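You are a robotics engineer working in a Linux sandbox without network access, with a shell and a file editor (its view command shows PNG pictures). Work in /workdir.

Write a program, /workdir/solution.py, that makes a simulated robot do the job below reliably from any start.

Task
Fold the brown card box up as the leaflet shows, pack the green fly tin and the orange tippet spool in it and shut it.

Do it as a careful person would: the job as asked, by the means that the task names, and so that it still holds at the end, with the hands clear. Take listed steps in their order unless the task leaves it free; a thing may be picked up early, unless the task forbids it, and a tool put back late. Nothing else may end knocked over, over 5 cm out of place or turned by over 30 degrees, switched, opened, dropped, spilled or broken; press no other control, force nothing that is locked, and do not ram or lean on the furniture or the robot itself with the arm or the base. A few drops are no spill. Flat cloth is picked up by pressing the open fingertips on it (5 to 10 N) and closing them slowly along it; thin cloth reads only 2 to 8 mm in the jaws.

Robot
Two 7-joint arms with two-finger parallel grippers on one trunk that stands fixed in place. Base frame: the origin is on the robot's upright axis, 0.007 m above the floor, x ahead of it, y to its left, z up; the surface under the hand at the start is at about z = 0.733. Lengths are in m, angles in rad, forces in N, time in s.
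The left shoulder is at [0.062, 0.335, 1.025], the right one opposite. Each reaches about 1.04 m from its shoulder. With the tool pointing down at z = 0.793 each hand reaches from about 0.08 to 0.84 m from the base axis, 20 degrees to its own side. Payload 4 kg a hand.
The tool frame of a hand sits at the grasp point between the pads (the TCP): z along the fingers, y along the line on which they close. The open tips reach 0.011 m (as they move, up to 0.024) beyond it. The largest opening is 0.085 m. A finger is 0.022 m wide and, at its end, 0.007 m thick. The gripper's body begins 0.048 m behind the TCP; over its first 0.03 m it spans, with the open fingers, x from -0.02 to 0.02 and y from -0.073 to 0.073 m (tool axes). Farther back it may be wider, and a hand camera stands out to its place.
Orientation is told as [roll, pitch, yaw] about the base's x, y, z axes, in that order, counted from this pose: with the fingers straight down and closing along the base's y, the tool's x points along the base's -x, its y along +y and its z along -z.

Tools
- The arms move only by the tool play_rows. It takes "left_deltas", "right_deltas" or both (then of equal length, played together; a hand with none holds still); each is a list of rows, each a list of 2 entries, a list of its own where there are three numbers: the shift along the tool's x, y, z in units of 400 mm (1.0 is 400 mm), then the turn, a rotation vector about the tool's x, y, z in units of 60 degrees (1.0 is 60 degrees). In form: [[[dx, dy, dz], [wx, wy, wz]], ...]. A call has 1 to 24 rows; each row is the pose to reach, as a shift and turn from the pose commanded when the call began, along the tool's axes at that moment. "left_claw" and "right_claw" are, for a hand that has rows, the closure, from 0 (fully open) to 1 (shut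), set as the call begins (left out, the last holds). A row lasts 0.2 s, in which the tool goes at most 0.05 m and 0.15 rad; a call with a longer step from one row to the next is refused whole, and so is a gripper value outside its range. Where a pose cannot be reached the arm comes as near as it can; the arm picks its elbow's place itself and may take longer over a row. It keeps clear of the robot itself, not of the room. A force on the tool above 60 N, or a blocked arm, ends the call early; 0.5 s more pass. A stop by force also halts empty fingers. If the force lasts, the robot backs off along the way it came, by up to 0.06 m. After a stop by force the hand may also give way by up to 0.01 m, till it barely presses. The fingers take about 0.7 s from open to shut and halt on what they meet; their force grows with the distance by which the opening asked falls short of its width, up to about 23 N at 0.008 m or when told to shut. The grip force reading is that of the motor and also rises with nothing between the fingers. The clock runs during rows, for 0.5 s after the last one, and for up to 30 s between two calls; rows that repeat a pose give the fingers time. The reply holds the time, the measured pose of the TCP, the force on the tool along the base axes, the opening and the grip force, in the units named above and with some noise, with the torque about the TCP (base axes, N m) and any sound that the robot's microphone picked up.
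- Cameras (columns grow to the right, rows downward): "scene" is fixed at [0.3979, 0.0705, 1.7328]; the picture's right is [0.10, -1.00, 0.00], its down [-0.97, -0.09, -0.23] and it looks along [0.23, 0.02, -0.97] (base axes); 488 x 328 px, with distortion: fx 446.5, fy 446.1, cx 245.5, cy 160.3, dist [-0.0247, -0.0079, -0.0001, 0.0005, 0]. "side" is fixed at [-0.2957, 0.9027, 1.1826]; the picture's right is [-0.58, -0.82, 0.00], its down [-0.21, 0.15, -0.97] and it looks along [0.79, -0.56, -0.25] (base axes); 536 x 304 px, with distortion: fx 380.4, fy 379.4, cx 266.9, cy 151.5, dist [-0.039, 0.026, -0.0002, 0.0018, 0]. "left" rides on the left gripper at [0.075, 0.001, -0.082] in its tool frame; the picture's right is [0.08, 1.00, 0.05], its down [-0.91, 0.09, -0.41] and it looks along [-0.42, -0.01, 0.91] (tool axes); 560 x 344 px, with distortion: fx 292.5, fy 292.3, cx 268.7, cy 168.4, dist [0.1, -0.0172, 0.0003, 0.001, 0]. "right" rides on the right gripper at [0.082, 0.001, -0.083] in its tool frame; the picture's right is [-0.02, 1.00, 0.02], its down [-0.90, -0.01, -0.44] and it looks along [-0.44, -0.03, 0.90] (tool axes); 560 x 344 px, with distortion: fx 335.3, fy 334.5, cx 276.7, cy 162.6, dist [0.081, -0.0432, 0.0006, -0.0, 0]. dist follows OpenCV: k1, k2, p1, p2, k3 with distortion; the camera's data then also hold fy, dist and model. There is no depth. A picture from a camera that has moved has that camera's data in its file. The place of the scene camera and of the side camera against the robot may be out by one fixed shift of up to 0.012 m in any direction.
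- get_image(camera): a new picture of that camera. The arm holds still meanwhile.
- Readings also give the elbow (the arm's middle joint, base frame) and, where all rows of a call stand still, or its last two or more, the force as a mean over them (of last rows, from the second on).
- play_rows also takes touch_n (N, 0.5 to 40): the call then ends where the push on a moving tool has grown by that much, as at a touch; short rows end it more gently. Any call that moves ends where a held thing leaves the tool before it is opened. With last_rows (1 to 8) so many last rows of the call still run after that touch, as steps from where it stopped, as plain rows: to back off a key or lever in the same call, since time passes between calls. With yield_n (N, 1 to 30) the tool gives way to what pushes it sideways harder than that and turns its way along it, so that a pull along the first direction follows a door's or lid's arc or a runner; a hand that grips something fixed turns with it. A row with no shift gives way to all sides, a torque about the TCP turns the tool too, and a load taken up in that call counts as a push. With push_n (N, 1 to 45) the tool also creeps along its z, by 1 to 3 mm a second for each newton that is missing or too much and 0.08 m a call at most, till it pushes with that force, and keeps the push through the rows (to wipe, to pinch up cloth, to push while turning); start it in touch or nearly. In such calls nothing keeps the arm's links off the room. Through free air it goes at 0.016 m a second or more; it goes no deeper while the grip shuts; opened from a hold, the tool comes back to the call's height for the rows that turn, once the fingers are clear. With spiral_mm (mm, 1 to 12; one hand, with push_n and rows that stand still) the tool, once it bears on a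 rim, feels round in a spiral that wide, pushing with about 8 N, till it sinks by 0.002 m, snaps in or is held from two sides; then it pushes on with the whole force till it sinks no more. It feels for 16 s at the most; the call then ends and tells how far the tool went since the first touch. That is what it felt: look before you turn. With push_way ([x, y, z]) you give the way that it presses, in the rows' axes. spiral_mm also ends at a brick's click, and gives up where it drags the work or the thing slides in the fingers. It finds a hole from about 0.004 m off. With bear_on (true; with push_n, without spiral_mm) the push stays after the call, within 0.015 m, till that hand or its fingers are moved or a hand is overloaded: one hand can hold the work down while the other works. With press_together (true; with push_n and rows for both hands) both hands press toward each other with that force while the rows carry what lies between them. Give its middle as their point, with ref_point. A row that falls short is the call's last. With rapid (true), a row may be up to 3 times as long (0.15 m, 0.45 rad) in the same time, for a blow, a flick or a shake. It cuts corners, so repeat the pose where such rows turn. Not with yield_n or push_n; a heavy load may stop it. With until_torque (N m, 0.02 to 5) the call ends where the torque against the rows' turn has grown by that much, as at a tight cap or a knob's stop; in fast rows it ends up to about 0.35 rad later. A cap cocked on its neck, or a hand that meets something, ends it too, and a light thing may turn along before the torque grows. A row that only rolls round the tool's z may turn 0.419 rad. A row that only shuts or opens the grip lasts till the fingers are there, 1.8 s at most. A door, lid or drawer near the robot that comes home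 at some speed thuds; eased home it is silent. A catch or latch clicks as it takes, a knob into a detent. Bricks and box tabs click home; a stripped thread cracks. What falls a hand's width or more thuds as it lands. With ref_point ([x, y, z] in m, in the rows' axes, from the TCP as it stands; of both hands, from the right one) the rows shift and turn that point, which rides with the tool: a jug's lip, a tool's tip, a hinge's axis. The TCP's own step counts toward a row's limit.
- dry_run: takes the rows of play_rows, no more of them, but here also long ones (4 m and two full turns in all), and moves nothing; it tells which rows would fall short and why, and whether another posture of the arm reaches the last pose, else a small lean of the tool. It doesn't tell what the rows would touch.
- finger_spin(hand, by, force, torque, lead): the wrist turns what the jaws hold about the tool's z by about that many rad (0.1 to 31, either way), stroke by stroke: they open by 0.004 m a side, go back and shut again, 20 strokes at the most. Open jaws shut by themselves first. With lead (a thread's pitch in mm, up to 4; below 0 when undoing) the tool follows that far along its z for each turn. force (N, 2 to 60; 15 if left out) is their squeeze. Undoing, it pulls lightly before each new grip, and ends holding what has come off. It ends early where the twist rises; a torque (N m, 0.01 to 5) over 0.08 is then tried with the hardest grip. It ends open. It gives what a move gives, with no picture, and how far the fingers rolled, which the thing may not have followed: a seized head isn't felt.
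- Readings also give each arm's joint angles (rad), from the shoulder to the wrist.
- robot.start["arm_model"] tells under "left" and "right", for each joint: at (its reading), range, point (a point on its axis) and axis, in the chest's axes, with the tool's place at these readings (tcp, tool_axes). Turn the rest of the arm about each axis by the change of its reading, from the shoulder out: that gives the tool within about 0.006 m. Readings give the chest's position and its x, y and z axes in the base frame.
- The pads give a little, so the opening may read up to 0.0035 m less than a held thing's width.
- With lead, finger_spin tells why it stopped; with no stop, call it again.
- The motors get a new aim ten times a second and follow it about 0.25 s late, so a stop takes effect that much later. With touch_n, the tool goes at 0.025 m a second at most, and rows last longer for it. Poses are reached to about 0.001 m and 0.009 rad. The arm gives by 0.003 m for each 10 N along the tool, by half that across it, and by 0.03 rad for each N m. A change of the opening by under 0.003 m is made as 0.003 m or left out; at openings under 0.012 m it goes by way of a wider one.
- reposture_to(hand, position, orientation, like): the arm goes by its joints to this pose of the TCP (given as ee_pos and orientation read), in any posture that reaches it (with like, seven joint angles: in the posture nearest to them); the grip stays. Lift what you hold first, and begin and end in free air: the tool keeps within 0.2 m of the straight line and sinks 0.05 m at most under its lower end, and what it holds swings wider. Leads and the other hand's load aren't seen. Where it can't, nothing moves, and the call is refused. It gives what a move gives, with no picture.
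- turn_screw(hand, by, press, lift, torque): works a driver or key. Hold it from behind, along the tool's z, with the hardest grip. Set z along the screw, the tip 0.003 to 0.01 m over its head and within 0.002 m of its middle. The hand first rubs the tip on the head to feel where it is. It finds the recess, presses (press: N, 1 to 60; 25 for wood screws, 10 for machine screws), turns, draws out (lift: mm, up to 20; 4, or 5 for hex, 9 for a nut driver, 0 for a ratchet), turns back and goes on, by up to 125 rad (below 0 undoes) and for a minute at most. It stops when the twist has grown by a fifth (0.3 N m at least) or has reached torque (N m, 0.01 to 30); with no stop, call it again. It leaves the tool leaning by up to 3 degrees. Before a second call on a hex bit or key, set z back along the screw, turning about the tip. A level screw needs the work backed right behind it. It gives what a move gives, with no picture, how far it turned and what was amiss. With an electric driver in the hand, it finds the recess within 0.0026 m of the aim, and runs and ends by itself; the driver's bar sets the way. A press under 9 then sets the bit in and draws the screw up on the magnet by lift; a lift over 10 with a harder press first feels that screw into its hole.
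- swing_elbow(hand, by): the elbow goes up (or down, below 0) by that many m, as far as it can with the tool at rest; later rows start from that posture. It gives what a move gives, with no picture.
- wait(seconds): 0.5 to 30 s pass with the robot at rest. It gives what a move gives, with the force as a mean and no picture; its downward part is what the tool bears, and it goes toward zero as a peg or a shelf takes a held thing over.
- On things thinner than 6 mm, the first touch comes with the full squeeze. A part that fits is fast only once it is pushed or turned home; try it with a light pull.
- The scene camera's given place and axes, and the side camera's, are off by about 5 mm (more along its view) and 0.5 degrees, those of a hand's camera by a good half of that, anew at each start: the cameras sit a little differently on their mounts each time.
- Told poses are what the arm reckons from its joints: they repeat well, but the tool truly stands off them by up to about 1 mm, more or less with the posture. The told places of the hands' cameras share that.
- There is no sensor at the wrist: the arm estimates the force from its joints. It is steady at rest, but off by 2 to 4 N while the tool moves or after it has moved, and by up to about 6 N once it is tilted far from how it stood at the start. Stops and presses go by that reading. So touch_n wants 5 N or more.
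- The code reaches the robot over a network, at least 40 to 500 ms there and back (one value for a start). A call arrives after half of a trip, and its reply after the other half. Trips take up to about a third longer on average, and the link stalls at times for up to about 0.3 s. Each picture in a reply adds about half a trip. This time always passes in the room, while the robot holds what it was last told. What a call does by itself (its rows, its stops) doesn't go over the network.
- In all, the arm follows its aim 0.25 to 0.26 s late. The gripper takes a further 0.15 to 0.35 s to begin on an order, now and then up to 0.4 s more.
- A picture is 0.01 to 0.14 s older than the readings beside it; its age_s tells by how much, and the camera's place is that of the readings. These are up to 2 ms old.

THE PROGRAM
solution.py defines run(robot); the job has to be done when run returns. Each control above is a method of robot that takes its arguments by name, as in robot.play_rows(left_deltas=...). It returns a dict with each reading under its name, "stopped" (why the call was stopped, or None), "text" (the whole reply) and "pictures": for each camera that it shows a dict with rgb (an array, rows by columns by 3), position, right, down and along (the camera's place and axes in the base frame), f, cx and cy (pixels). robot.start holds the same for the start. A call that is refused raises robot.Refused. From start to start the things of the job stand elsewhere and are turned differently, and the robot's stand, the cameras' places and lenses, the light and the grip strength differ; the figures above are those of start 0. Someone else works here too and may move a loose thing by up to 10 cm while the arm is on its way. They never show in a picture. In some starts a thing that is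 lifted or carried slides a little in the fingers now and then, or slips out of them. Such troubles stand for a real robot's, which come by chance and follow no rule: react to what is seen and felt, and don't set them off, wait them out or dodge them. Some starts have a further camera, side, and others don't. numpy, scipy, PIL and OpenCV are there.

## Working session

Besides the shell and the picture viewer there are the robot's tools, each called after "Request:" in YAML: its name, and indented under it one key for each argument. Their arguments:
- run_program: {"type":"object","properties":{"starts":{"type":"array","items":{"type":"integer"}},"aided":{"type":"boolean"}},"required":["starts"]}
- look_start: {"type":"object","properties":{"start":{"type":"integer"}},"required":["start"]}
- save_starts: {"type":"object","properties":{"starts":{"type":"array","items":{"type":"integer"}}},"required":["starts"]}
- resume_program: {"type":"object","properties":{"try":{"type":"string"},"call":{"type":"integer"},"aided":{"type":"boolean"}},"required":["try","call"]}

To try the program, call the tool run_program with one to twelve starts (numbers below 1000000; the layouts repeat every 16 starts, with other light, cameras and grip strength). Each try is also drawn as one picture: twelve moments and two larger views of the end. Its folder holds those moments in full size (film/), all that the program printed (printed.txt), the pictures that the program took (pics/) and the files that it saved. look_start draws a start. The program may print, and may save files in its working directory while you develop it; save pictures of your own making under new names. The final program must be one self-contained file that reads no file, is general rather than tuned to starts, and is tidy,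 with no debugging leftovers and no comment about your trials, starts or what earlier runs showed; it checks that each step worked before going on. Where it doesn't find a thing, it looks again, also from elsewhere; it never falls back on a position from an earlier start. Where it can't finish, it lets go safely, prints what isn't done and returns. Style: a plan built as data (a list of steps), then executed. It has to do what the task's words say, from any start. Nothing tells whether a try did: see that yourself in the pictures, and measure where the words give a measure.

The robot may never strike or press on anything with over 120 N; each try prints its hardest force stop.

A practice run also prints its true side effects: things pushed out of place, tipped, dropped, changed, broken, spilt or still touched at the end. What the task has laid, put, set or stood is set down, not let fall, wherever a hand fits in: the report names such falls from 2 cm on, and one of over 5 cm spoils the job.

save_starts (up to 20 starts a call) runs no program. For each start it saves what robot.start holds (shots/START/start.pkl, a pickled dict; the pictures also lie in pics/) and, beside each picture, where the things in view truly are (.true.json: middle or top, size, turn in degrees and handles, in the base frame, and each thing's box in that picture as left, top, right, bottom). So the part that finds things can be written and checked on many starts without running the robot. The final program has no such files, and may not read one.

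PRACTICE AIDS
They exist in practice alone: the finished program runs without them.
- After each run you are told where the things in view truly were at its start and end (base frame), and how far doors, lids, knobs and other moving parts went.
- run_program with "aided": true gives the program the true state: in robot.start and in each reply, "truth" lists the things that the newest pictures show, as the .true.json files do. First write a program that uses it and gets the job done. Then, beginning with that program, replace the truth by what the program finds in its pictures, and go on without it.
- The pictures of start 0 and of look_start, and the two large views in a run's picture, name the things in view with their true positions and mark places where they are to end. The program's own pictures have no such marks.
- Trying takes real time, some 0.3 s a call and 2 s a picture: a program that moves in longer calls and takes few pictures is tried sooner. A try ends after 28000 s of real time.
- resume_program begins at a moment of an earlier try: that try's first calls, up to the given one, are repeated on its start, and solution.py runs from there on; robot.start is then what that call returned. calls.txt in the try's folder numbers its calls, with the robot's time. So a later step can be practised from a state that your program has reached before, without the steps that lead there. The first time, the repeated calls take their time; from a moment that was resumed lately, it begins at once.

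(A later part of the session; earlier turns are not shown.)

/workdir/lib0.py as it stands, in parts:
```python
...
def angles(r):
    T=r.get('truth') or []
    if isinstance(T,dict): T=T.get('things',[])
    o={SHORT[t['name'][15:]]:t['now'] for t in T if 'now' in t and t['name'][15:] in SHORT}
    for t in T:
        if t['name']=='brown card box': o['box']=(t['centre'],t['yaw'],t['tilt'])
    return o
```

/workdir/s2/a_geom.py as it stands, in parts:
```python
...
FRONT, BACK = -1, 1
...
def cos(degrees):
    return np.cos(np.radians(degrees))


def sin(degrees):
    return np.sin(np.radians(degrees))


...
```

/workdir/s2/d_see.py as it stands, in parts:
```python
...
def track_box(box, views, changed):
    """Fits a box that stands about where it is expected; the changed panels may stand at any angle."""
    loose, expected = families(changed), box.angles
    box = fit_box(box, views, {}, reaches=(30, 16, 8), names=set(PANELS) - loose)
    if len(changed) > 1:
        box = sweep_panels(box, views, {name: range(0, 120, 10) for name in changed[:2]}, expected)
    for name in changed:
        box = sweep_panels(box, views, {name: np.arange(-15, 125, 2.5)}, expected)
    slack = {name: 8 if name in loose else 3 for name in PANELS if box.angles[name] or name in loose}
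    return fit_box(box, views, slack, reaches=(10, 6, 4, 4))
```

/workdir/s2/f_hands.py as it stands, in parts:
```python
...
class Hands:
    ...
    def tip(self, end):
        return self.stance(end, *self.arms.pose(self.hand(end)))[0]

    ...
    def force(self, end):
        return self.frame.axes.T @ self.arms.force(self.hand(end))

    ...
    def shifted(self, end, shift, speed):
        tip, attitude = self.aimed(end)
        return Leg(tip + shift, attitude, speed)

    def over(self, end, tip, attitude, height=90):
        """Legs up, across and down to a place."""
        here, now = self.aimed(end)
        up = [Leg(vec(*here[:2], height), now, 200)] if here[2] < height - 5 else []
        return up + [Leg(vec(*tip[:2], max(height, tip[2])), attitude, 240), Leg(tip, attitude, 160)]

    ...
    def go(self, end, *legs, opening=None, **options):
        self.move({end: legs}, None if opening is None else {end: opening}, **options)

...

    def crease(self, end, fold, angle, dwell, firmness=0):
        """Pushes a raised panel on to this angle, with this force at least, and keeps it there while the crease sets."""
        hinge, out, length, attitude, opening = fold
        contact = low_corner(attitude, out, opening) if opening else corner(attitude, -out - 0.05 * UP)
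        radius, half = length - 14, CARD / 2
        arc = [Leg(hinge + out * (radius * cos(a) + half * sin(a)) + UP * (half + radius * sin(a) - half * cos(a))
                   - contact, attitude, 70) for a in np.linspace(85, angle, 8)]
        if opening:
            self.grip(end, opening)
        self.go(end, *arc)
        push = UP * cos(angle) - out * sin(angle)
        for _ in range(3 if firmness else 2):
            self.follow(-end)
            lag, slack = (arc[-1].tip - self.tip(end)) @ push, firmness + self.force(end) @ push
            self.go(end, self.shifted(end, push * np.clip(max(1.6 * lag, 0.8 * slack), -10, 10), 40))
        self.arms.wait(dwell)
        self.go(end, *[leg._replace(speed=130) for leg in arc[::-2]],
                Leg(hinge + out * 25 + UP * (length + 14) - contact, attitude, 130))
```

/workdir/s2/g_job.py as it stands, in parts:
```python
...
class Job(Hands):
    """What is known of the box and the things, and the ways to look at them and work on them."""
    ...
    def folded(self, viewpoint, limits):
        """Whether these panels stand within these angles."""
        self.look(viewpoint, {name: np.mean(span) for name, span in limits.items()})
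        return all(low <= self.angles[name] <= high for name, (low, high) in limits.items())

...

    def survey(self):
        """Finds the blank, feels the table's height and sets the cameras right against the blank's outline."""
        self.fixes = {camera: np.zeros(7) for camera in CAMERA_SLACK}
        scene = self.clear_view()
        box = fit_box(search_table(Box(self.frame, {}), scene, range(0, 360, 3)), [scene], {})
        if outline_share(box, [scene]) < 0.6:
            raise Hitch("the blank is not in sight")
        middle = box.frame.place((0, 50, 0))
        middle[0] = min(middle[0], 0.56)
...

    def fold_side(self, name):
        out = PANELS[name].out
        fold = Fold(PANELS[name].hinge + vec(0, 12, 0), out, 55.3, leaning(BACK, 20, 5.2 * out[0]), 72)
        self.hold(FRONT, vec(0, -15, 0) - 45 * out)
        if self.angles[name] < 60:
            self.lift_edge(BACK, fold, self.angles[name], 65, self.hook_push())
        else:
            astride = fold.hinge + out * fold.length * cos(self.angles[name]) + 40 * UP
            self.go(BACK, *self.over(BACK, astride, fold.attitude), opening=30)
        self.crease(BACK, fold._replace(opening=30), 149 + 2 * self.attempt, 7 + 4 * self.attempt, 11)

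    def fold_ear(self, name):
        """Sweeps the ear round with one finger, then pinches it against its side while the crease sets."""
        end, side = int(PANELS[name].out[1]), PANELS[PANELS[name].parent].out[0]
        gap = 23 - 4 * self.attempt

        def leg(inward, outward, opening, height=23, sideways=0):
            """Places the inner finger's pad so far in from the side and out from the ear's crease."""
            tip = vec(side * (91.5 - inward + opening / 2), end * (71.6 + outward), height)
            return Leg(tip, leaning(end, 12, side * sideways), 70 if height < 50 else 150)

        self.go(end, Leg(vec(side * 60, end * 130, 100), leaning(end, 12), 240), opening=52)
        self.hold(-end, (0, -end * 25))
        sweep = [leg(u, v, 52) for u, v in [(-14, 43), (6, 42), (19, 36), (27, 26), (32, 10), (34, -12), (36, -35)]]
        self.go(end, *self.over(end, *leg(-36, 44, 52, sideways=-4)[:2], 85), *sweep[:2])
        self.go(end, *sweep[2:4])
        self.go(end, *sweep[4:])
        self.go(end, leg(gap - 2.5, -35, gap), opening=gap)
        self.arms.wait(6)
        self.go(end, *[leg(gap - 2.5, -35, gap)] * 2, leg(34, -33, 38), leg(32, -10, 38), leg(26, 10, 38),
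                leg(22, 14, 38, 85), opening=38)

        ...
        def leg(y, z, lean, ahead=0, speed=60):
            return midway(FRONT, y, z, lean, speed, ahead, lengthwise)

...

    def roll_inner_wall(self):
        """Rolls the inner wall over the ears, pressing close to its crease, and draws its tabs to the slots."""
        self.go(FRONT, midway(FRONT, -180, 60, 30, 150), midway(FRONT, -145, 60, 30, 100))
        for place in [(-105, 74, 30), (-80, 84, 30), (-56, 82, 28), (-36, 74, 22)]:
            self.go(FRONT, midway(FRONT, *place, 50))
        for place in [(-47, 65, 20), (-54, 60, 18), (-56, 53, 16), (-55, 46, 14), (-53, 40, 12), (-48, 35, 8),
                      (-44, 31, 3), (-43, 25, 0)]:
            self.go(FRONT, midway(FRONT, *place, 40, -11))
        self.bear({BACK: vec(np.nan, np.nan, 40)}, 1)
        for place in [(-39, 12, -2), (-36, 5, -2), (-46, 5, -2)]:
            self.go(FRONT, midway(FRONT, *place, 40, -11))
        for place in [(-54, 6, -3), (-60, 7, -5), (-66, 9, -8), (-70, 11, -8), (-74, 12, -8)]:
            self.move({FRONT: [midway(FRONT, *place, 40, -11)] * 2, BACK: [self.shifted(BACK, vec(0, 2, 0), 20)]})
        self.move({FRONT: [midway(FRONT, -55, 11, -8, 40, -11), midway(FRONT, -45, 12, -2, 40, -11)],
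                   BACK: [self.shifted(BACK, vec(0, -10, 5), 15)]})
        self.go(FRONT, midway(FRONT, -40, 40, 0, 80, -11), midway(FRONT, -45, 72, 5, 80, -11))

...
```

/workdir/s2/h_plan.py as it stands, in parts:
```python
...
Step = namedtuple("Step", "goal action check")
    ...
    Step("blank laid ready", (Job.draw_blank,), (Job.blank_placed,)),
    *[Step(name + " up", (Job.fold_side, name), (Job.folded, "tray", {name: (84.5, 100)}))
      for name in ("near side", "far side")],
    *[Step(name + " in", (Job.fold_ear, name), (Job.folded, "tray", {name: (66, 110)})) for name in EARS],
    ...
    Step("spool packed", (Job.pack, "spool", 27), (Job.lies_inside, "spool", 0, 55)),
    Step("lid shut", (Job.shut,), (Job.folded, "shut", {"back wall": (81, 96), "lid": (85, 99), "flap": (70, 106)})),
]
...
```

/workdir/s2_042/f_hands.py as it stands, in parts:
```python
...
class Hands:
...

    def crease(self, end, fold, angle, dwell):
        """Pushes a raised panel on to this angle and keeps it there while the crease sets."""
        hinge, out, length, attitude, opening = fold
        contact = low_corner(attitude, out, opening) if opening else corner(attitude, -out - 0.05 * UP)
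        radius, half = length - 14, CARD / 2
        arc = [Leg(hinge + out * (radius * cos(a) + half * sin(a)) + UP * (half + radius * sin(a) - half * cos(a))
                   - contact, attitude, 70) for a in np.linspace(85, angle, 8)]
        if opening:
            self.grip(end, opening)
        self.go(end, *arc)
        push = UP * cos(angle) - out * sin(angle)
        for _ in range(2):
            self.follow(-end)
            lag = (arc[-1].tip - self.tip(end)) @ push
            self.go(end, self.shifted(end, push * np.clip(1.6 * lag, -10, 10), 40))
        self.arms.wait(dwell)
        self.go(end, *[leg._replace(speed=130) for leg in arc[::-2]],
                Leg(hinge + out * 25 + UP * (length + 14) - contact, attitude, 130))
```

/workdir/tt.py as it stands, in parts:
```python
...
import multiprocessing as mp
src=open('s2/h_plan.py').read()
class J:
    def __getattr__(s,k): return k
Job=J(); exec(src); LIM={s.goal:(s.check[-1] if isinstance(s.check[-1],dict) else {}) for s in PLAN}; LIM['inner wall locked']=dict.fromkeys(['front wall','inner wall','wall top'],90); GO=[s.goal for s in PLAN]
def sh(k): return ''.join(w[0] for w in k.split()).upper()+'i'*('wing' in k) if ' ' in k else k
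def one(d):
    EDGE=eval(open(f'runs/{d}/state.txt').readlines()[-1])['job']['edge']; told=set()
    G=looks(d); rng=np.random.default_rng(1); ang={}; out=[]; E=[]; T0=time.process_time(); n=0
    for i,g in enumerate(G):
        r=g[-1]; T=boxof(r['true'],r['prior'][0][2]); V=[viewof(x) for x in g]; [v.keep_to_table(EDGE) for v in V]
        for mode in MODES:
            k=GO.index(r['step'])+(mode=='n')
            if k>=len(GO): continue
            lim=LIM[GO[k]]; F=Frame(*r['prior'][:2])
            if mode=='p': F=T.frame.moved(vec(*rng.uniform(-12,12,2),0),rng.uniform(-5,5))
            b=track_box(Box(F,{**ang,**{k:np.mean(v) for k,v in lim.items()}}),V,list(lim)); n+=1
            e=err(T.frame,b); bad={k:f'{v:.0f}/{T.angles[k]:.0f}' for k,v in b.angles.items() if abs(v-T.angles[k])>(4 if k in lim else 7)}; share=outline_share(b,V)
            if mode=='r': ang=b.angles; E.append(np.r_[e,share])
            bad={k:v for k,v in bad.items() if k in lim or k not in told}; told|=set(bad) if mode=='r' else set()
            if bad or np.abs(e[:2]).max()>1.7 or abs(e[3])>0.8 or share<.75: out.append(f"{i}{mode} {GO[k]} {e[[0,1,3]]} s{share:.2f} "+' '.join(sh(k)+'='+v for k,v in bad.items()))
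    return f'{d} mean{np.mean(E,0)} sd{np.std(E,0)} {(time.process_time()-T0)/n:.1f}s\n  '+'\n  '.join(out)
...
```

Request:
run_program:
  starts: [15,3,4,6]
  aided: true

```text
start 15: the program ran to its end; ended at 331 s after 182 calls; force stops 0; side effects: none; picture: runs/045_start15/film.png
truly, at the start (base frame, m): brown card box middle [0.599, -0.155, 0.746], turned 128.0 degrees; green fly tin middle [0.783, 0.121, 0.752], turned -67.0 degrees; brown card box inside top [0.598, -0.156, 0.747], turned 128.0 degrees; orange tippet spool middle [0.7, -0.493, 0.753], turned -88.0 degrees; brown card box left lid wing middle [0.524, -0.352, 0.746], turned to 0.0 degrees (shut 90.0, open 0.0); brown card box left back ear middle [0.603, -0.305, 0.746], turned to 0.0 degrees (shut 90.0, open 0.0); brown card box lid middle [0.46, -0.266, 0.746], turned to -0.0 degrees (shut 90.0, open 0.0); brown card box lid flap middle [0.396, -0.317, 0.746], turned to 0.0 degrees (shut 90.0, open 0.0); brown card box back wall middle [0.528, -0.212, 0.746], turned to -0.0 degrees (shut 90.0, open 0.0); brown card box left side middle [0.674, -0.249, 0.746], turned to -0.0 degrees (shut 90.0, open 0.0); brown card box right lid wing middle [0.391, -0.184, 0.746], turned to 0.0 degrees (shut 90.0, open 0.0); brown card box right back ear middle [0.455, -0.118, 0.746], turned to 0.0 degrees (shut 90.0, open 0.0); brown card box left front ear middle [0.744, -0.193, 0.746], turned to -0.0 degrees (shut 90.0, open 0.0); brown card box front wall middle [0.671, -0.098, 0.746], turned to -0.0 degrees (shut 90.0, open 0.0); brown card box right side middle [0.525, -0.062, 0.746], turned to 0.0 degrees (shut 90.0, open 0.0); box leaflet middle [0.897, -0.233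, 0.877], turned -97.0 degrees
truly, at the end (base frame, m): brown card box middle [0.6, -0.058, 0.746], turned 170.0 degrees; green fly tin middle [0.783, 0.121, 0.752], turned -67.0 degrees; brown card box inside top [0.6, -0.059, 0.747], turned 170.0 degrees; orange tippet spool middle [0.7, -0.493, 0.753], turned -88.0 degrees; brown card box back wall middle [0.585, -0.148, 0.746], turned to 0.0 degrees (shut 90.0, open 0.0); brown card box front wall middle [0.616, 0.033, 0.746], turned to 0.0 degrees (shut 90.0, open 0.0); brown card box wall top middle [0.621, 0.063, 0.746], turned to -0.0 degrees (shut 90.0, open 0.0); brown card box inner wall middle [0.626, 0.093, 0.746], turned to 0.0 degrees (shut 90.0, open 0.0); brown card box right back ear middle [0.487, -0.129, 0.773], turned to -12.9 degrees (shut 90.0, open 0.0); brown card box right front ear middle [0.518, 0.047, 0.773], turned to -12.9 degrees (shut 90.0, open 0.0); brown card box left back ear middle [0.693, -0.158, 0.775], turned to -41.4 degrees (shut 90.0, open 0.0); brown card box left front ear middle [0.721, 0.005, 0.775], turned to -41.4 degrees (shut 90.0, open 0.0); brown card box lid middle [0.57, -0.233, 0.746], turned to -0.0 degrees (shut 90.0, open 0.0); brown card box left side middle [0.688, -0.073, 0.773], turned to 95.1 degrees (shut 90.0, open 0.0); brown card box right side middle [0.509, -0.042, 0.773], turned to 87.2 degrees (shut 90.0, open 0.0); brown card box right lid wing middle [0.464, -0.218, 0.746], turned to 0.1 degrees (shut 90.0, open 0.0)
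truly, parts that move: brown card box left lid wing turns from 90 (shut) to 0 (open) degrees: 0 at the start, 0 to 0.1 on the way, 0.1 at the end; brown card box left back ear turns from 90 (shut) to 0 (open) degrees: 0 at the start, -72.7 to 0 on the way, -41.4 at the end; brown card box lid turns from 90 (shut) to 0 (open) degrees: -0 at the start, -0 to -0 on the way, -0 at the end; brown card box lid flap turns from 90 (shut) to 0 (open) degrees: 0 at the start, 0 to 0 on the way, 0 at the end; brown card box back wall turns from 90 (shut) to 0 (open) degrees: -0 at the start, -0 to -0 on the way, 0 at the end; brown card box left side turns from 90 (shut) to 0 (open) degrees: -0 at the start, -0 to 159.2 on the way, 95.1 at the end; brown card box right lid wing turns from 90 (shut) to 0 (open) degrees: 0 at the start, 0 to 0.1 on the way, 0.1 at the end; brown card box right back ear turns from 90 (shut) to 0 (open) degrees: 0 at the start, -27.9 to 0 on the way, -12.9 at the end

start 3: the program ran to its end; ended at 869 s after 470 calls; force stops 0; side effects: none; picture: runs/045_start3/film.png
truly, at the start (base frame, m): brown card box middle [0.632, -0.01, 0.738], turned 174.0 degrees; green fly tin middle [0.731, 0.26, 0.744], turned 143.0 degrees; brown card box inside top [0.632, -0.011, 0.74], turned 174.0 degrees; orange tippet spool middle [0.691, -0.388, 0.745], turned -111.0 degrees; brown card box right lid wing middle [0.507, -0.179, 0.738], turned to 0.0 degrees (shut 90.0, open 0.0); brown card box lid middle [0.614, -0.187, 0.738], turned to -0.0 degrees (shut 90.0, open 0.0); brown card box right back ear middle [0.504, -0.087, 0.738], turned to 0.0 degrees (shut 90.0, open 0.0); brown card box lid flap middle [0.605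, -0.268, 0.738], turned to -0.0 degrees (shut 90.0, open 0.0); brown card box back wall middle [0.623, -0.101, 0.738], turned to -0.0 degrees (shut 90.0, open 0.0); brown card box right side middle [0.514, 0.003, 0.738], turned to -0.0 degrees (shut 90.0, open 0.0); brown card box left lid wing middle [0.72, -0.201, 0.738], turned to 0.0 degrees (shut 90.0, open 0.0); brown card box right front ear middle [0.523, 0.092, 0.738], turned to -0.0 degrees (shut 90.0, open 0.0); brown card box left back ear middle [0.741, -0.112, 0.738], turned to 0.0 degrees (shut 90.0, open 0.0); brown card box wall top middle [0.645, 0.112, 0.738], turned to -0.0 degrees (shut 90.0, open 0.0); brown card box inner wall middle [0.648, 0.143, 0.738], turned to -0.0 degrees (shut 90.0, open 0.0); brown card box front wall middle [0.642, 0.082, 0.738], turned to -0.0 degrees (shut 90.0, open 0.0)
truly, at the end (base frame, m): brown card box middle [0.631, 0.02, 0.738], turned 178.0 degrees; green fly tin middle [0.678, 0.015, 0.747], turned 89.0 degrees; brown card box inside top [0.631, 0.019, 0.74], turned 178.0 degrees; orange tippet spool middle [0.604, 0.017, 0.748], turned -111.0 degrees; brown card box wall top middle [0.633, 0.081, 0.793], turned to 91.9 degrees (shut 90.0, open 0.0); brown card box front wall middle [0.633, 0.085, 0.766], turned to 89.5 degrees (shut 90.0, open 0.0); brown card box lid flap middle [0.633, 0.073, 0.771], turned to 88.0 degrees (shut 90.0, open 0.0); brown card box back wall middle [0.629, -0.045, 0.766], turned to 87.7 degrees (shut 90.0, open 0.0); brown card box inner wall middle [0.633, 0.077, 0.766], turned to 87.3 degrees (shut 90.0, open 0.0); brown card box right front ear middle [0.572, 0.083, 0.765], turned to 89.6 degrees (shut 90.0, open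 0.0); brown card box left front ear middle [0.696, 0.079, 0.766], turned to 89.6 degrees (shut 90.0, open 0.0); brown card box left back ear middle [0.692, -0.043, 0.766], turned to 89.5 degrees (shut 90.0, open 0.0); brown card box right back ear middle [0.568, -0.038, 0.765], turned to 90.8 degrees (shut 90.0, open 0.0); brown card box lid middle [0.631, 0.013, 0.794], turned to 91.8 degrees (shut 90.0, open 0.0); brown card box right lid wing middle [0.545, 0.019, 0.774], turned to 92.8 degrees (shut 90.0, open 0.0); brown card box left lid wing middle [0.715, 0.014, 0.774], turned to 98.8 degrees (shut 90.0, open 0.0)
truly, parts that move: brown card box right lid wing turns from 90 (shut) to 0 (open) degrees: 0 at the start, 0 to 160.1 on the way, 92.8 at the end; brown card box lid turns from 90 (shut) to 0 (open) degrees: -0 at the start, -0.2 to 91.9 on the way, 91.8 at the end; brown card box right back ear turns from 90 (shut) to 0 (open) degrees: 0 at the start, -67 to 164.9 on the way, 90.8 at the end; brown card box lid flap turns from 90 (shut) to 0 (open) degrees: -0 at the start, -0 to 115.7 on the way, 88 at the end; brown card box back wall turns from 90 (shut) to 0 (open) degrees: -0 at the start, -0.1 to 90.5 on the way, 87.7 at the end; brown card box right side turns from 90 (shut) to 0 (open) degrees: -0 at the start, -0 to 157.4 on the way, 91.2 at the end; brown card box left lid wing turns from 90 (shut) to 0 (open) degrees: 0 at the start, 0 to 166.4 on the way, 98.8 at the end; brown card box right front ear turns from 90 (shut) to 0 (open) degrees: -0 at the start, -67 to 165.1 on the way, 89.6 at the end

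start 4: the program ran to its end; ended at 287 s after 162 calls; force stops 0; side effects: none; picture: runs/045_start4/film.png
truly, at the start (base frame, m): brown card box middle [0.522, 0.113, 0.74], turned 176.0 degrees; green fly tin middle [0.516, 0.496, 0.747], turned -11.0 degrees; brown card box inside top [0.522, 0.111, 0.742], turned 176.0 degrees; orange tippet spool middle [0.675, -0.141, 0.746], turned -40.0 degrees; brown card box lid flap middle [0.504, -0.146, 0.74], turned to -0.0 degrees (shut 90.0, open 0.0); brown card box lid middle [0.51, -0.065, 0.74], turned to -0.0 degrees (shut 90.0, open 0.0); brown card box left lid wing middle [0.616, -0.075, 0.74], turned to 0.0 degrees (shut 90.0, open 0.0); brown card box right lid wing middle [0.403, -0.06, 0.74], turned to 0.0 degrees (shut 90.0, open 0.0); brown card box back wall middle [0.516, 0.022, 0.74], turned to -0.0 degrees (shut 90.0, open 0.0); brown card box left back ear middle [0.634, 0.015, 0.74], turned to 0.0 degrees (shut 90.0, open 0.0); brown card box inner wall middle [0.532, 0.266, 0.74], turned to -0.0 degrees (shut 90.0, open 0.0); brown card box wall top middle [0.53, 0.235, 0.74], turned to -0.0 degrees (shut 90.0, open 0.0); brown card box right back ear middle [0.397, 0.031, 0.74], turned to 0.0 degrees (shut 90.0, open 0.0); brown card box right front ear middle [0.409, 0.211, 0.74], turned to -0.0 degrees (shut 90.0, open 0.0); brown card box front wall middle [0.528, 0.205, 0.74], turned to -0.0 degrees (shut 90.0, open 0.0); brown card box left side middle [0.641, 0.105, 0.74], turned to -0.0 degrees (shut 90.0, open 0.0)
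truly, at the end (base frame, m): brown card box middle [0.513, 0.128, 0.74], turned -179.0 degrees; green fly tin middle [0.516, 0.496, 0.747], turned -11.0 degrees; brown card box inside top [0.513, 0.126, 0.742], turned -179.0 degrees; orange tippet spool middle [0.675, -0.141, 0.746], turned -40.0 degrees; brown card box front wall middle [0.512, 0.219, 0.74], turned to 0.0 degrees (shut 90.0, open 0.0); brown card box wall top middle [0.512, 0.25, 0.74], turned to -0.0 degrees (shut 90.0, open 0.0); brown card box back wall middle [0.515, 0.036, 0.74], turned to 0.0 degrees (shut 90.0, open 0.0); brown card box inner wall middle [0.511, 0.281, 0.74], turned to 0.0 degrees (shut 90.0, open 0.0); brown card box right front ear middle [0.413, 0.216, 0.767], turned to -10.0 degrees (shut 90.0, open 0.0); brown card box right back ear middle [0.416, 0.037, 0.767], turned to -10.0 degrees (shut 90.0, open 0.0); brown card box left front ear middle [0.62, 0.213, 0.769], turned to -38.5 degrees (shut 90.0, open 0.0); brown card box left back ear middle [0.622, 0.045, 0.769], turned to -38.4 degrees (shut 90.0, open 0.0); brown card box lid middle [0.516, -0.051, 0.74], turned to -0.0 degrees (shut 90.0, open 0.0); brown card box left side middle [0.603, 0.129, 0.768], turned to 94.2 degrees (shut 90.0, open 0.0); brown card box right side middle [0.42, 0.126, 0.768], turned to 85.6 degrees (shut 90.0, open 0.0); brown card box left lid wing middle [0.623, -0.052, 0.74], turned to 0.0 degrees (shut 90.0, open 0.0)
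truly, parts that move: brown card box lid flap turns from 90 (shut) to 0 (open) degrees: -0 at the start, -0 to -0 on the way, 0 at the end; brown card box lid turns from 90 (shut) to 0 (open) degrees: -0 at the start, -0 to -0 on the way, -0 at the end; brown card box left lid wing turns from 90 (shut) to 0 (open) degrees: 0 at the start, 0 to 0 on the way, 0 at the end; brown card box right lid wing turns from 90 (shut) to 0 (open) degrees: 0 at the start, 0 to 0 on the way, 0 at the end; brown card box back wall turns from 90 (shut) to 0 (open) degrees: -0 at the start, -0 to -0 on the way, 0 at the end; brown card box left back ear turns from 90 (shut) to 0 (open) degrees: 0 at the start, -68.2 to 0 on the way, -38.4 at the end; brown card box inner wall turns from 90 (shut) to 0 (open) degrees: -0 at the start, -0 to 0.1 on the way, 0 at the end; brown card box wall top turns from 90 (shut) to 0 (open) degrees: -0 at the start, -0.1 to -0 on the way, -0 at the end

start 6: the program ran to its end; ended at 722 s after 400 calls; force stops 0; side effects: none; picture: runs/045_start6/film.png
truly, at the start (base frame, m): brown card box middle [0.586, 0.143, 0.74], turned -167.0 degrees; green fly tin middle [0.667, 0.492, 0.747], turned -61.0 degrees; brown card box inside top [0.586, 0.141, 0.741], turned -167.0 degrees; orange tippet spool middle [0.727, -0.22, 0.746], turned -76.0 degrees; orange t-shirt middle [0.722, -0.55, 0.766], its own corners (two of the hem, then the upper outer ends) [[0.665, -0.427, 0.74], [0.715, -0.649, 0.74], [0.814, -0.536, 0.742], [0.758, -0.469, 0.739]], the middle of its top edge [0.802, -0.567, 0.751], 18% lying open; folded blue t-shirt middle [0.731, -0.82, 0.769], turned -85.0 degrees
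truly, at the end (base frame, m): brown card box middle [0.595, 0.059, 0.74], turned -178.0 degrees; green fly tin middle [0.64, 0.057, 0.75], turned -87.0 degrees; brown card box inside top [0.595, 0.057, 0.741], turned -178.0 degrees; orange tippet spool middle [0.567, 0.057, 0.749], turned -77.0 degrees; brown card box wall top middle [0.593, 0.12, 0.795], turned to 93.9 degrees (shut 90.0, open 0.0); brown card box front wall middle [0.593, 0.123, 0.768], turned to 89.5 degrees (shut 90.0, open 0.0); brown card box back wall middle [0.597, -0.006, 0.768], turned to 87.7 degrees (shut 90.0, open 0.0); brown card box lid flap middle [0.593, 0.112, 0.772], turned to 87.7 degrees (shut 90.0, open 0.0); brown card box inner wall middle [0.593, 0.116, 0.767], turned to 85.3 degrees (shut 90.0, open 0.0); brown card box left front ear middle [0.655, 0.122, 0.768], turned to 89.6 degrees (shut 90.0, open 0.0); brown card box right front ear middle [0.531, 0.118, 0.768], turned to 89.6 degrees (shut 90.0, open 0.0); brown card box right back ear middle [0.534, -0.004, 0.768], turned to 89.5 degrees (shut 90.0, open 0.0); brown card box left back ear middle [0.659, 0.0, 0.768], turned to 89.5 degrees (shut 90.0, open 0.0); brown card box lid middle [0.595, 0.052, 0.795], turned to 92.0 degrees (shut 90.0, open 0.0); brown card box left lid wing middle [0.68, 0.057, 0.775], turned to 95.5 degrees (shut 90.0, open 0.0); brown card box right lid wing middle [0.508, 0.052, 0.775], turned to 91.9 degrees (shut 90.0, open 0.0)
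truly, parts that move: brown card box inner wall turns from 90 (shut) to 0 (open) degrees: -0 at the start, -0 to 108.9 on the way, 85.3 at the end; brown card box wall top turns from 90 (shut) to 0 (open) degrees: -0 at the start, -0.1 to 97.1 on the way, 93.9 at the end; brown card box front wall turns from 90 (shut) to 0 (open) degrees: -0 at the start, -0.7 to 91.1 on the way, 89.5 at the end; brown card box right front ear turns from 90 (shut) to 0 (open) degrees: -0 at the start, -29.7 to 154.4 on the way, 89.6 at the end; brown card box left front ear turns from 90 (shut) to 0 (open) degrees: -0 at the start, -58.5 to 155.6 on the way, 89.6 at the end; brown card box right lid wing turns from 90 (shut) to 0 (open) degrees: 0 at the start, 0 to 160.2 on the way, 91.9 at the end; brown card box right back ear turns from 90 (shut) to 0 (open) degrees: 0 at the start, -29.7 to 150.9 on the way, 89.5 at the end; brown card box lid turns from 90 (shut) to 0 (open) degrees: -0 at the start, -0.1 to 92 on the way, 92 at the end
```

```bash
cd /workdir && ./S 045 | sed 's/\[9\] !! hands [5-9] mm[^;]*; //g'; for s in 15 3 4 6; do ./V 045_start$s 9 | sed -n 12,16p | sed 's/roll_inner_wall//' | cut -c1-130; echo; done
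```

```text
-- 045_start15: [3] !! share 0.78; [3] !! share 0.80; [3] HITCH far side up: the box is not in sight; [3] !! share 0.81; [3] !! share 0.78; [3] HITCH far side up: the box is not in sight; [3] !! share 0.85; [3] !! share 0.84; [3] HITCH far side up: the box is not in sight; [3] FAILED far side up; [3] real 582; 
   looks/step: 1:2 2:2 
-- 045_start3: [2] !! share 0.91; [2] !! share 0.91; [3] !! share 0.91; [10] !! hands 9 mm apart at [-28 191 75] in call 288; [10] !! hands 9 mm apart at [-28 191 75] in call 292; [11] !! hands 9 mm apart at [28 191 75] in call 309; [11] !! hands 9 mm apart at [28 191 75] in call 313; [17] !! hands 9 mm apart at [-11 -26 84] in call 416; [17] !! hands 8 mm apart at [11 -27 83] in call 440; [17] !! hands 8 mm apart at [-10 -26 84] in call 464; [17] FAILED lid shut; [17] real 1420; 
   looks/step: 2:3 5:3 7:3 17:3 
-- 045_start4: [1] !! share 0.93; [2] !! share 0.92; [3] !! share 0.80; [3] !! share 0.80; [3] HITCH far side up: the box is not in sight; [3] !! hands 8 mm apart at [-1 -6 58] in call 108; [3] !! share 0.79; [3] !! share 0.80; [3] HITCH far side up: the box is not in sight; [3] !! hands 9 mm apart at [-1 -6 58] in call 145; [3] !! share 0.80; [3] !! share 0.79; [3] HITCH far side up: the box is not in sight; [3] FAILED far side up; [3] real 495; 
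   looks/step: 
-- 045_start6: [3] !! share 0.85; [3] !! share 0.85; [3] HITCH far side up: the box is not in sight; [3] !! share 0.86; [5] !! share 0.93; [11] !! hands 9 mm apart at [28 191 75] in call 289; [11] !! hands 9 mm apart at [27 191 73] in call 291; [11] !! hands 9 mm apart at [28 191 75] in call 293; [17] DONE; [17] real 1226; 
   looks/step: 4:2 6:2 

#253 488s : F[-0.9 -42.8 61.1]f[-1 0 10] FW=83 WT=79 IW=22 
#254 489s : F[-0.9 -40.3 57.3]f[3 -0 13] FW=86 WT=88 NS=92 
#255 490s : F[-1.2 -39.8 56.6]f[6 -3 22] 
#256 491s : F[-3.6 -35.3 54.1]f[4 -2 24] box[-3.3 -1.5 -0.3 -0.1] 
#257 492s : F[-4.6 -30.2 50.4]f[3 -3 25] WT=86 IW=30 


#234 433s : F[-1.5 -42.1 63.0]f[1 1 10] FW=84 WT=63 NFE=90 
#235 434s : F[-1.3 -39.8 55.8]f[1 2 9] B[-2.3 40.8 6.3]f[7 4 27] box[-2.4 -1.1 -0.4 0.4] FW=86 WT=82 FFE=90 NS=89 
#236 434s : F[-1.6 -37.9 51.0]f[1 2 13] FW=88 WT=90 IW=39 FS=89 
#237 436s : F[-1.4 -33.3 41.6]f[-0 1 5] WT=94 IW=46 
#238 436s : F[-0.5 -29.4 34.9]f[-0 2 4] WT=96 
```

```bash
cd /workdir && for s in 3 6; do for k in 12 13 14 15 16 17; do ./V 045_start$s $k | grep -E "seen|found" | cut -c1-150; done; done; ./V 045_start6 4 | cut -c1-130 | head -14; ./V 045_start3 5 | cut -c1-130 | head -26
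```

```text
   seen-true [1.1 0.3 0.3 0.2] NBE=89/98
   seen-true [0.8 -0.0 0.3 0.2] NBE=90/97
   found tin left [-88 -256 73 47] [-88 -258 79 50]
   seen-true [0.9 0.1 0.3 0.2] NBE=91/97
   found tin left [-25 5 75 48] [-27 4 79 50]
   seen-true [0.9 0.0 0.3 0.1] NBE=92/97
   found tin left [-45 5 75 47] [-46 3 79 50]
   found spool right [-75 393 59 55] [-74 391 56 56]
   seen-true [0.8 0.2 0.3 0.2] NBE=92/97
   found spool left [28 3 60 57] [27 3 56 56]
   seen-true [0.9 -0.3 0.3 0.1] lid=96/92 flap=16/88
   seen-true [0.6 -0.4 0.3 0.2] lid=96/92 flap=16/88
   seen-true [0.4 -0.5 0.3 0.3] lid=96/92 flap=13/88
   seen-true [-0.7 -0.4 0.1 -0.2] WT=90/94 IW=89/85
   seen-true [-0.1 -0.3 0.1 -0.0] WT=90/94 IW=89/85
   found tin left [-84 -433 73 46] [-84 -433 75 47]
   seen-true [0.2 -0.6 0.4 0.0] WT=91/94 IW=89/85
   found tin left [-28 7 72 46] [-26 5 75 47]
   seen-true [-0.2 -0.5 0.1 -0.1] WT=91/94 IW=89/85
   found tin left [-46 6 72 45] [-45 4 75 47]
   found spool right [-123 283 57 53] [-123 281 55 55]
   seen-true [-0.1 -0.3 0.1 -0.1] IW=89/85
   found spool left [25 1 59 56] [27 2 55 55]
   seen-true [0.1 -0.3 0.4 -0.2] IW=89/85
== 4 far front ear in (call 118)
#119 205s fold_ear: F[-60.0 -130.6 99.5]f[-0 1 -1]w52 
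#120 208s hold: B[-0.9 14.8 6.4]f[3 4 15] 
#121 209s bear: B[-1.1 14.7 6.3]f[7 7 28] 
#122 212s fold_ear: F[-112.9 -117.6 25.0]f[-2 -3 3]w57 box[-1.5 0.1 -0.4 0.3] FS=95 FFE=-13 
#123 213s fold_ear: F[-91.7 -102.6 24.5]f[-1 -5 2]w58 FS=107 FFE=-5 
#124 215s fold_ear: F[-81.2 -37.1 24.2]f[-1 -1 3]w58 B[-2.6 15.5 6.3]f[6 6 28] box[-3.2 1.2 -0.1 -0.9] FS=115 FFE=4 
#125 216s fold_ear: F[-84.0 -36.0 26.6]f[-1 -0 4]w34 FS=98 FFE=-8 
#126 223s fold_ear: 
#127 227s fold_ear: F[-89.2 -85.3 85.4]f[-0 1 -0]w38 B[-3.9 14.3 6.3]f[4 5 26] box[-4.5 -0.5 -0.4 -0.7] FS=92 
#128 229s let_go: F[-89.1 -85.4 95.5]f[0 1 -1]w38 B[-4.3 14.7 16.1]f[1 -1 -2] 
   seen-true [0.3 -0.0 0.1 -0.4] FBE=4/-32
#132 234s fold_ear: F[-60.1 -129.9 99.5]f[0 1 -1]w52 box[-0.3 0.0 -0.1 0.4] 
#133 236s hold: B[0.3 13.8 6.5]f[3 4 17] 
== 5 near front ear in (call 124)
#125 245s fold_ear: F[59.9 -130.2 100.1]f[0 2 1]w52 box[-1.2 0.6 -0.3 -0.2] 
#126 247s hold: B[-0.8 14.8 6.7]f[4 5 16] 
#127 249s bear: B[-0.9 14.6 6.5]f[7 7 28] 
#128 251s fold_ear: F[112.8 -116.0 22.9]f[3 -3 3]w58 NS=99 NFE=-26 
#129 253s fold_ear: F[91.2 -97.1 23.3]f[1 -1 -0]w52 NS=94 NFE=-30 
#130 255s fold_ear: F[82.3 -36.7 22.6]f[-1 -1 1]w52 
#131 256s fold_ear: F[82.4 -36.2 22.9]f[-0 1 -1]w23 
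#132 263s fold_ear: B[-1.7 13.4 6.3]f[6 6 27] box[-3.0 -0.8 -0.3 -0.1] 
#133 266s fold_ear: F[89.0 -85.6 85.4]f[1 -0 -1]w38 
#134 268s let_go: F[89.0 -85.4 95.1]f[0 -1 -0]w38 B[-1.7 13.5 16.1]f[-0 0 -4] 
   seen-true [1.1 -0.2 0.3 0.1]
#138 272s fold_ear: F[60.4 -130.1 99.8]f[-1 1 1]w52 box[-1.1 0.2 -0.3 -0.1] 
#139 274s hold: B[0.2 14.1 6.6]f[4 3 14] 
#140 276s bear: B[-0.0 14.0 6.4]f[9 7 28] 
#141 278s fold_ear: F[111.9 -115.5 23.6]f[3 -3 5]w56 NS=98 NFE=-19 
#142 281s fold_ear: F[90.4 -98.8 24.3]f[2 -3 4]w59 box[-2.8 -0.6 -0.3 0.1] NS=107 NFE=-12 
#143 282s fold_ear: F[81.7 -35.6 24.6]f[-1 -1 5]w60 B[-4.5 17.1 6.6]f[5 10 26] box[-4.3 3.8 -0.3 3.3] NS=109 NFE=-18 
#144 284s fold_ear: F[84.2 -34.6 25.8]f[-1 1 4]w34 NS=91 
#145 290s fold_ear: 
#146 293s fold_ear: F[88.7 -85.0 85.5]f[0 0 -1]w38 B[-4.9 15.9 6.5]f[5 9 26] box[-4.7 2.6 -0.3 3.7] NS=94 
#147 295s let_go: F[88.5 -84.3 94.9]f[-0 -1 -1]w38 B[-5.0 16.1 16.1]f[-1 -0 -2] 
   seen-true [0.9 -0.5 0.3 0.3]
#151 299s fold_ear: F[60.3 -129.9 99.9]f[-1 2 -0]w52 box[-0.9 0.5 -0.3 -0.3] 
#152 302s hold: B[-0.2 15.0 6.5]f[4 3 14] 
#153 303s bear: B[-0.3 14.8 6.3]f[9 6 28] 
```

View /workdir/runs/045_start6/film.png

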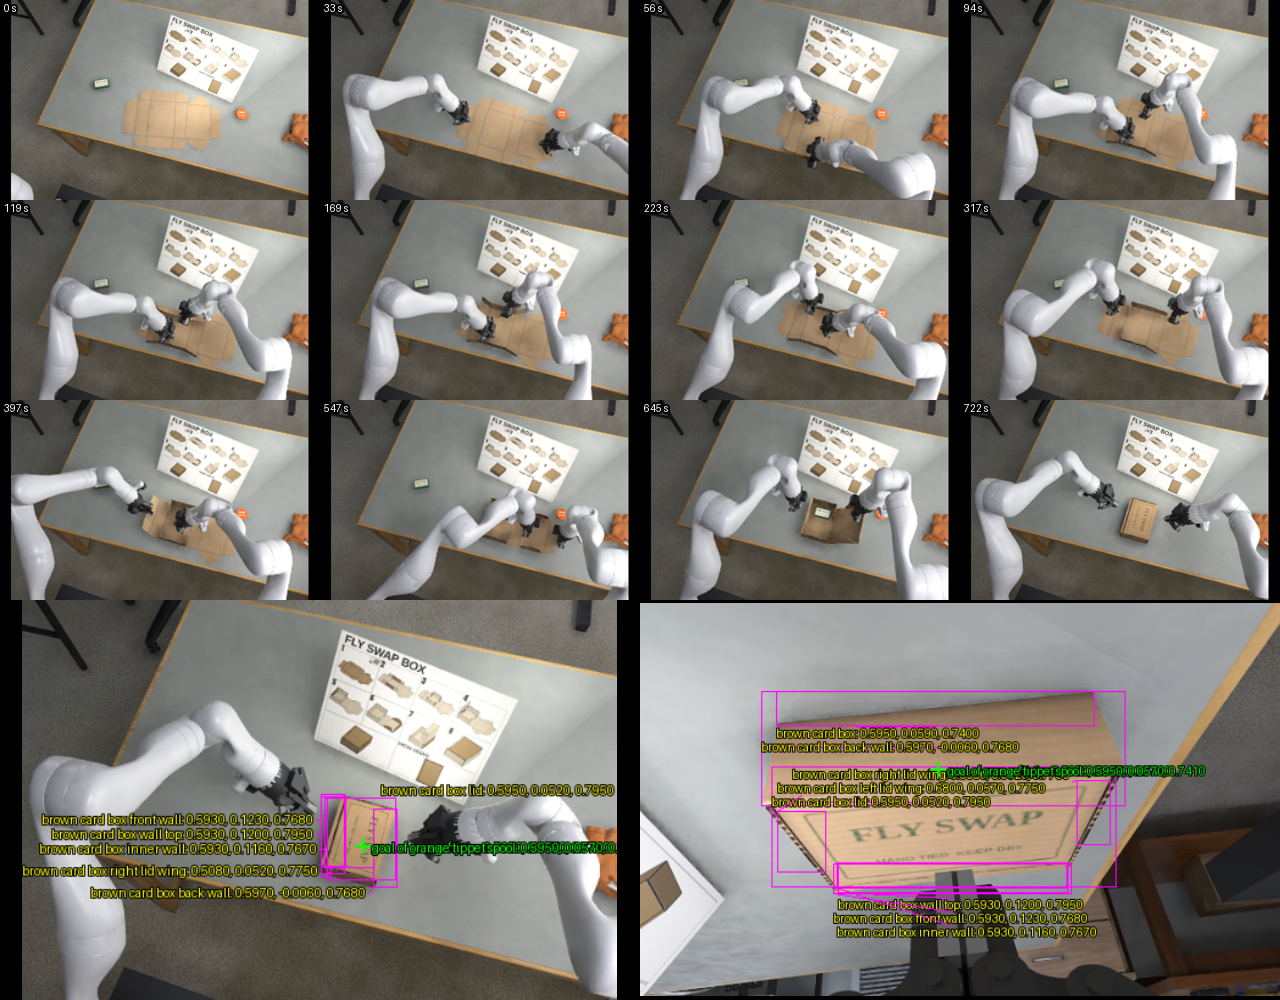

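```bash
cd /workdir && python3 - <<'E'
def sub(p,*pairs):
    s=open(p).read()
    for a,b in pairs:
        assert s.count(a)==1,(a,s.count(a)); s=s.replace(a,b)
    open(p,'w').write(s)
open('sub.py','w').write('''def sub(p,*pairs):
    p='/workdir/s2/'+p+'.py'; s=open(p).read()
    for a,b in pairs:
        assert s.count(a)==1,(a,s.count(a)); s=s.replace(a,b)
    open(p,'w').write(s)
''')
sub('s2/f_hands.py',
('''angle, dwell, firmness=0):
        """Pushes a raised panel on to this angle, with this force at least, and keeps''','''angle, dwell):
        """Pushes a raised panel on to this angle and keeps'''),
('range(3 if firmness else 2)','range(2)'),
('''            lag, slack = (arc[-1].tip - self.tip(end)) @ push, firmness + self.force(end) @ push
            self.go(end, self.shifted(end, push * np.clip(max(1.6 * lag, 0.8 * slack), -10, 10), 40))''',
'''            lag = (arc[-1].tip - self.tip(end)) @ push
            self.go(end, self.shifted(end, push * np.clip(1.6 * lag, -2, 10), 40))'''))
sub('s2/g_job.py',
('def fold_side(self, name):\n','def fold_side(self, name, angle):\n        """Folds a side so far over that it springs back to upright."""\n'),
('''astride, fold.attitude), opening=30)
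        self.crease(BACK, fold._replace(opening=30), 149 + 2 * self.attempt, 7 + 4 * self.attempt, 11)''',
'''astride, fold.attitude), opening=30)
            angle = 146 + 3 * self.attempt
        self.crease(BACK, fold._replace(opening=30), angle, 8)'''),
('''        sweep = [leg(u, v, 52) for u, v in [(-14, 43), (6, 42), (19, 36), (27, 26), (32, 10), (34, -12), (36, -35)]]
        self.go(end, *self.over(end, *leg(-36, 44, 52, sideways=-4)[:2], 85), *sweep[:2])
        self.go(end, *sweep[2:4])
        self.go(end, *sweep[4:])
''','''        splay = min(self.angles[name], -10)
        behind = leg(60 * sin(splay) - 26, 44 * cos(1.3 * splay), 52, sideways=-4)
        sweep = [(44 * sin(splay) - 10, 44 * cos(1.3 * splay)), (-12, 43), (6, 42), (19, 36), (27, 26), (32, 10),
                 (34, -12), (36, -35)]
        self.go(end, *self.over(end, behind.tip, behind.attitude, 85))
        for first in (0, 3, 5):
            self.go(end, *[leg(*place, 52) for place in sweep[first:first + 3 - (first == 3)]])
'''),
('''    def survey(self):''','''    def is_shut(self):
        """Whether the lid lies flush, as it does only while its tucked flap holds it."""
        self.angles["flap"] = 88.0
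        return self.folded("shut", {"back wall": (81, 96), "lid": (85, 99)})

    def survey(self):'''),
('(-54, 60, 18), (-56, 53, 16), (-55, 46, 14), (-53, 40, 12), (-48, 35, 8)','(-53, 60, 18), (-55, 53, 16), (-54, 46, 14), (-51, 41, 12), (-47, 36, 8)'))
sub('s2/d_see.py',('np.arange(-15, 125, 2.5)','np.arange(-45 if "ear" in name else -15, 125, 2.5)'))
sub('s2/h_plan.py',
('''    *[Step(name + " up", (Job.fold_side, name), (Job.folded, "tray", {name: (84.5, 100)}))
      for name in ("near side", "far side")],''','''    *[Step(side + " side up", (Job.fold_side, side + " side", angle),
           (Job.folded, "tray", {side + " side": (84.5, 100), side + " front ear": (-50, 25), side + " back ear": (-50, 25)}))
      for side, angle in (("near", 152), ("far", 147))],'''),
('''(Job.folded, "shut", {"back wall": (81, 96), "lid": (85, 99), "flap": (70, 106)})''','(Job.is_shut,)'))
sub('s2/d_see.py',('    if len(changed) > 1:\n','    if len(changed) > 1 and "ear" not in changed[1]:\n'))
E
sed -i "s/GO=\[s.goal/LIM['lid shut']={'back wall':88,'lid':92}; GO=[s.goal/; s/b=track_box(Box(F,{\*\*ang,/b=track_box(Box(F,{**ang,**({'flap':88} if 'lid shut'==GO[k] else {}),/" tt.py
./B; time python3 tt.py rn 045_start3 045_start6 045_start4
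```

```text
045_start3 mean[ 1.01 -0.11  0.    0.2   1.  ] sd[0.31 0.25 0.   0.1  0.01] 0.5s
  0n near side up [1.5 0.1 0.3] s1.00 NS=21/0 NFE=-12/0 NBE=-11/0
  13r front wall up [0.8 0.1 0.3] s1.00 WT=11/7 IW=3/9
  13n inner wall locked [0.8 0.2 0.4] s1.00 WT=86/7 IW=102/9
  14r inner wall locked [1.2 0.  0.3] s0.98 NFE=97/90
  21n lid shut [0.9 0.3 0.2] s0.99 flap=86/54
  22r lid shut [ 0.9 -0.3  0.1] s1.00 NBE=98/91
045_start6 mean[-0.18 -0.53  0.   -0.12  0.99] sd[0.27 0.21 0.   0.07 0.01] 0.5s
  0n near side up [-0.1 -0.4 -0. ] s0.97 NS=26/0 NFE=-12/0 NBE=-11/0
  10n front wall up [-0.  -0.4 -0.2] s1.00 WT=-4/1 IW=5/0
  11r front wall up [-0.2 -0.7 -0.1] s0.96 FW=50/45 WT=11/5 IW=-6/15
  11n inner wall locked [-0.3 -0.4 -0.1] s0.99 WT=88/5 IW=104/15
  12r inner wall locked [-0.3 -0.5 -0.2] s1.00 IW=99/85
  19n lid shut [-0.1 -0.3 -0.2] s0.99 flap=84/56
045_start4 mean[-0.1  -0.01  0.    0.19  0.93] sd[0.22 0.27 0.   0.09 0.  ] 0.5s
  
real	0m30.289s
user	0m54.473s
sys	0m0.856s
```

```bash
cd /workdir && sed -i 's/(-50, 25)/(-50, 50)/g' s2/h_plan.py && ./B; python3 tt.py rn 045_start3 045_start6 045_start4 045_start15 044_start0 044_start2| grep -E "side up|mean"
```

```text
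045_start3 mean[ 0.99 -0.08  0.    0.2   0.99] sd[0.32 0.25 0.   0.1  0.03] 0.6s
  1r near side up [ 1.3 -0.1  0.1] s0.97 NS=81/86 NFE=-7/-12 NBE=-6/-12
  2r near side up [ 1.6 -0.   0.1] s0.99 NS=73/89 NFE=-29/-21 NBE=-26/-21
  3r near side up [ 1.6 -0.1  0.2] s1.00 NS=83/94 NFE=-46/-38 NBE=-44/-38
045_start6 mean[-0.18 -0.55  0.   -0.12  0.99] sd[0.26 0.23 0.   0.07 0.01] 0.5s
045_start4 mean[-0.1  -0.01  0.    0.19  0.93] sd[0.22 0.27 0.   0.09 0.  ] 0.5s
045_start15 mean[ 0.46 -0.89  0.    0.12  0.98] sd[0.25 0.18 0.   0.1  0.01] 0.5s
  1n near side up [ 0.6 -0.9  0.1] s1.00 NS=4/0
  2r near side up [ 0.7 -1.2  0. ] s0.99 NS=79/85 NFE=-5/-9 NBE=-3/-8
  3r near side up [ 0.8 -1.   0.1] s0.98 NS=75/88 NFE=-6/-13 NBE=-3/-13
044_start0 mean[0.64 0.34 0.   0.1  0.99] sd[0.27 0.3  0.   0.15 0.02] 0.5s
044_start2 mean[ 0.41 -0.83  0.    0.18  1.  ] sd[0.27 0.36 0.   0.09 0.  ] 0.5s
```

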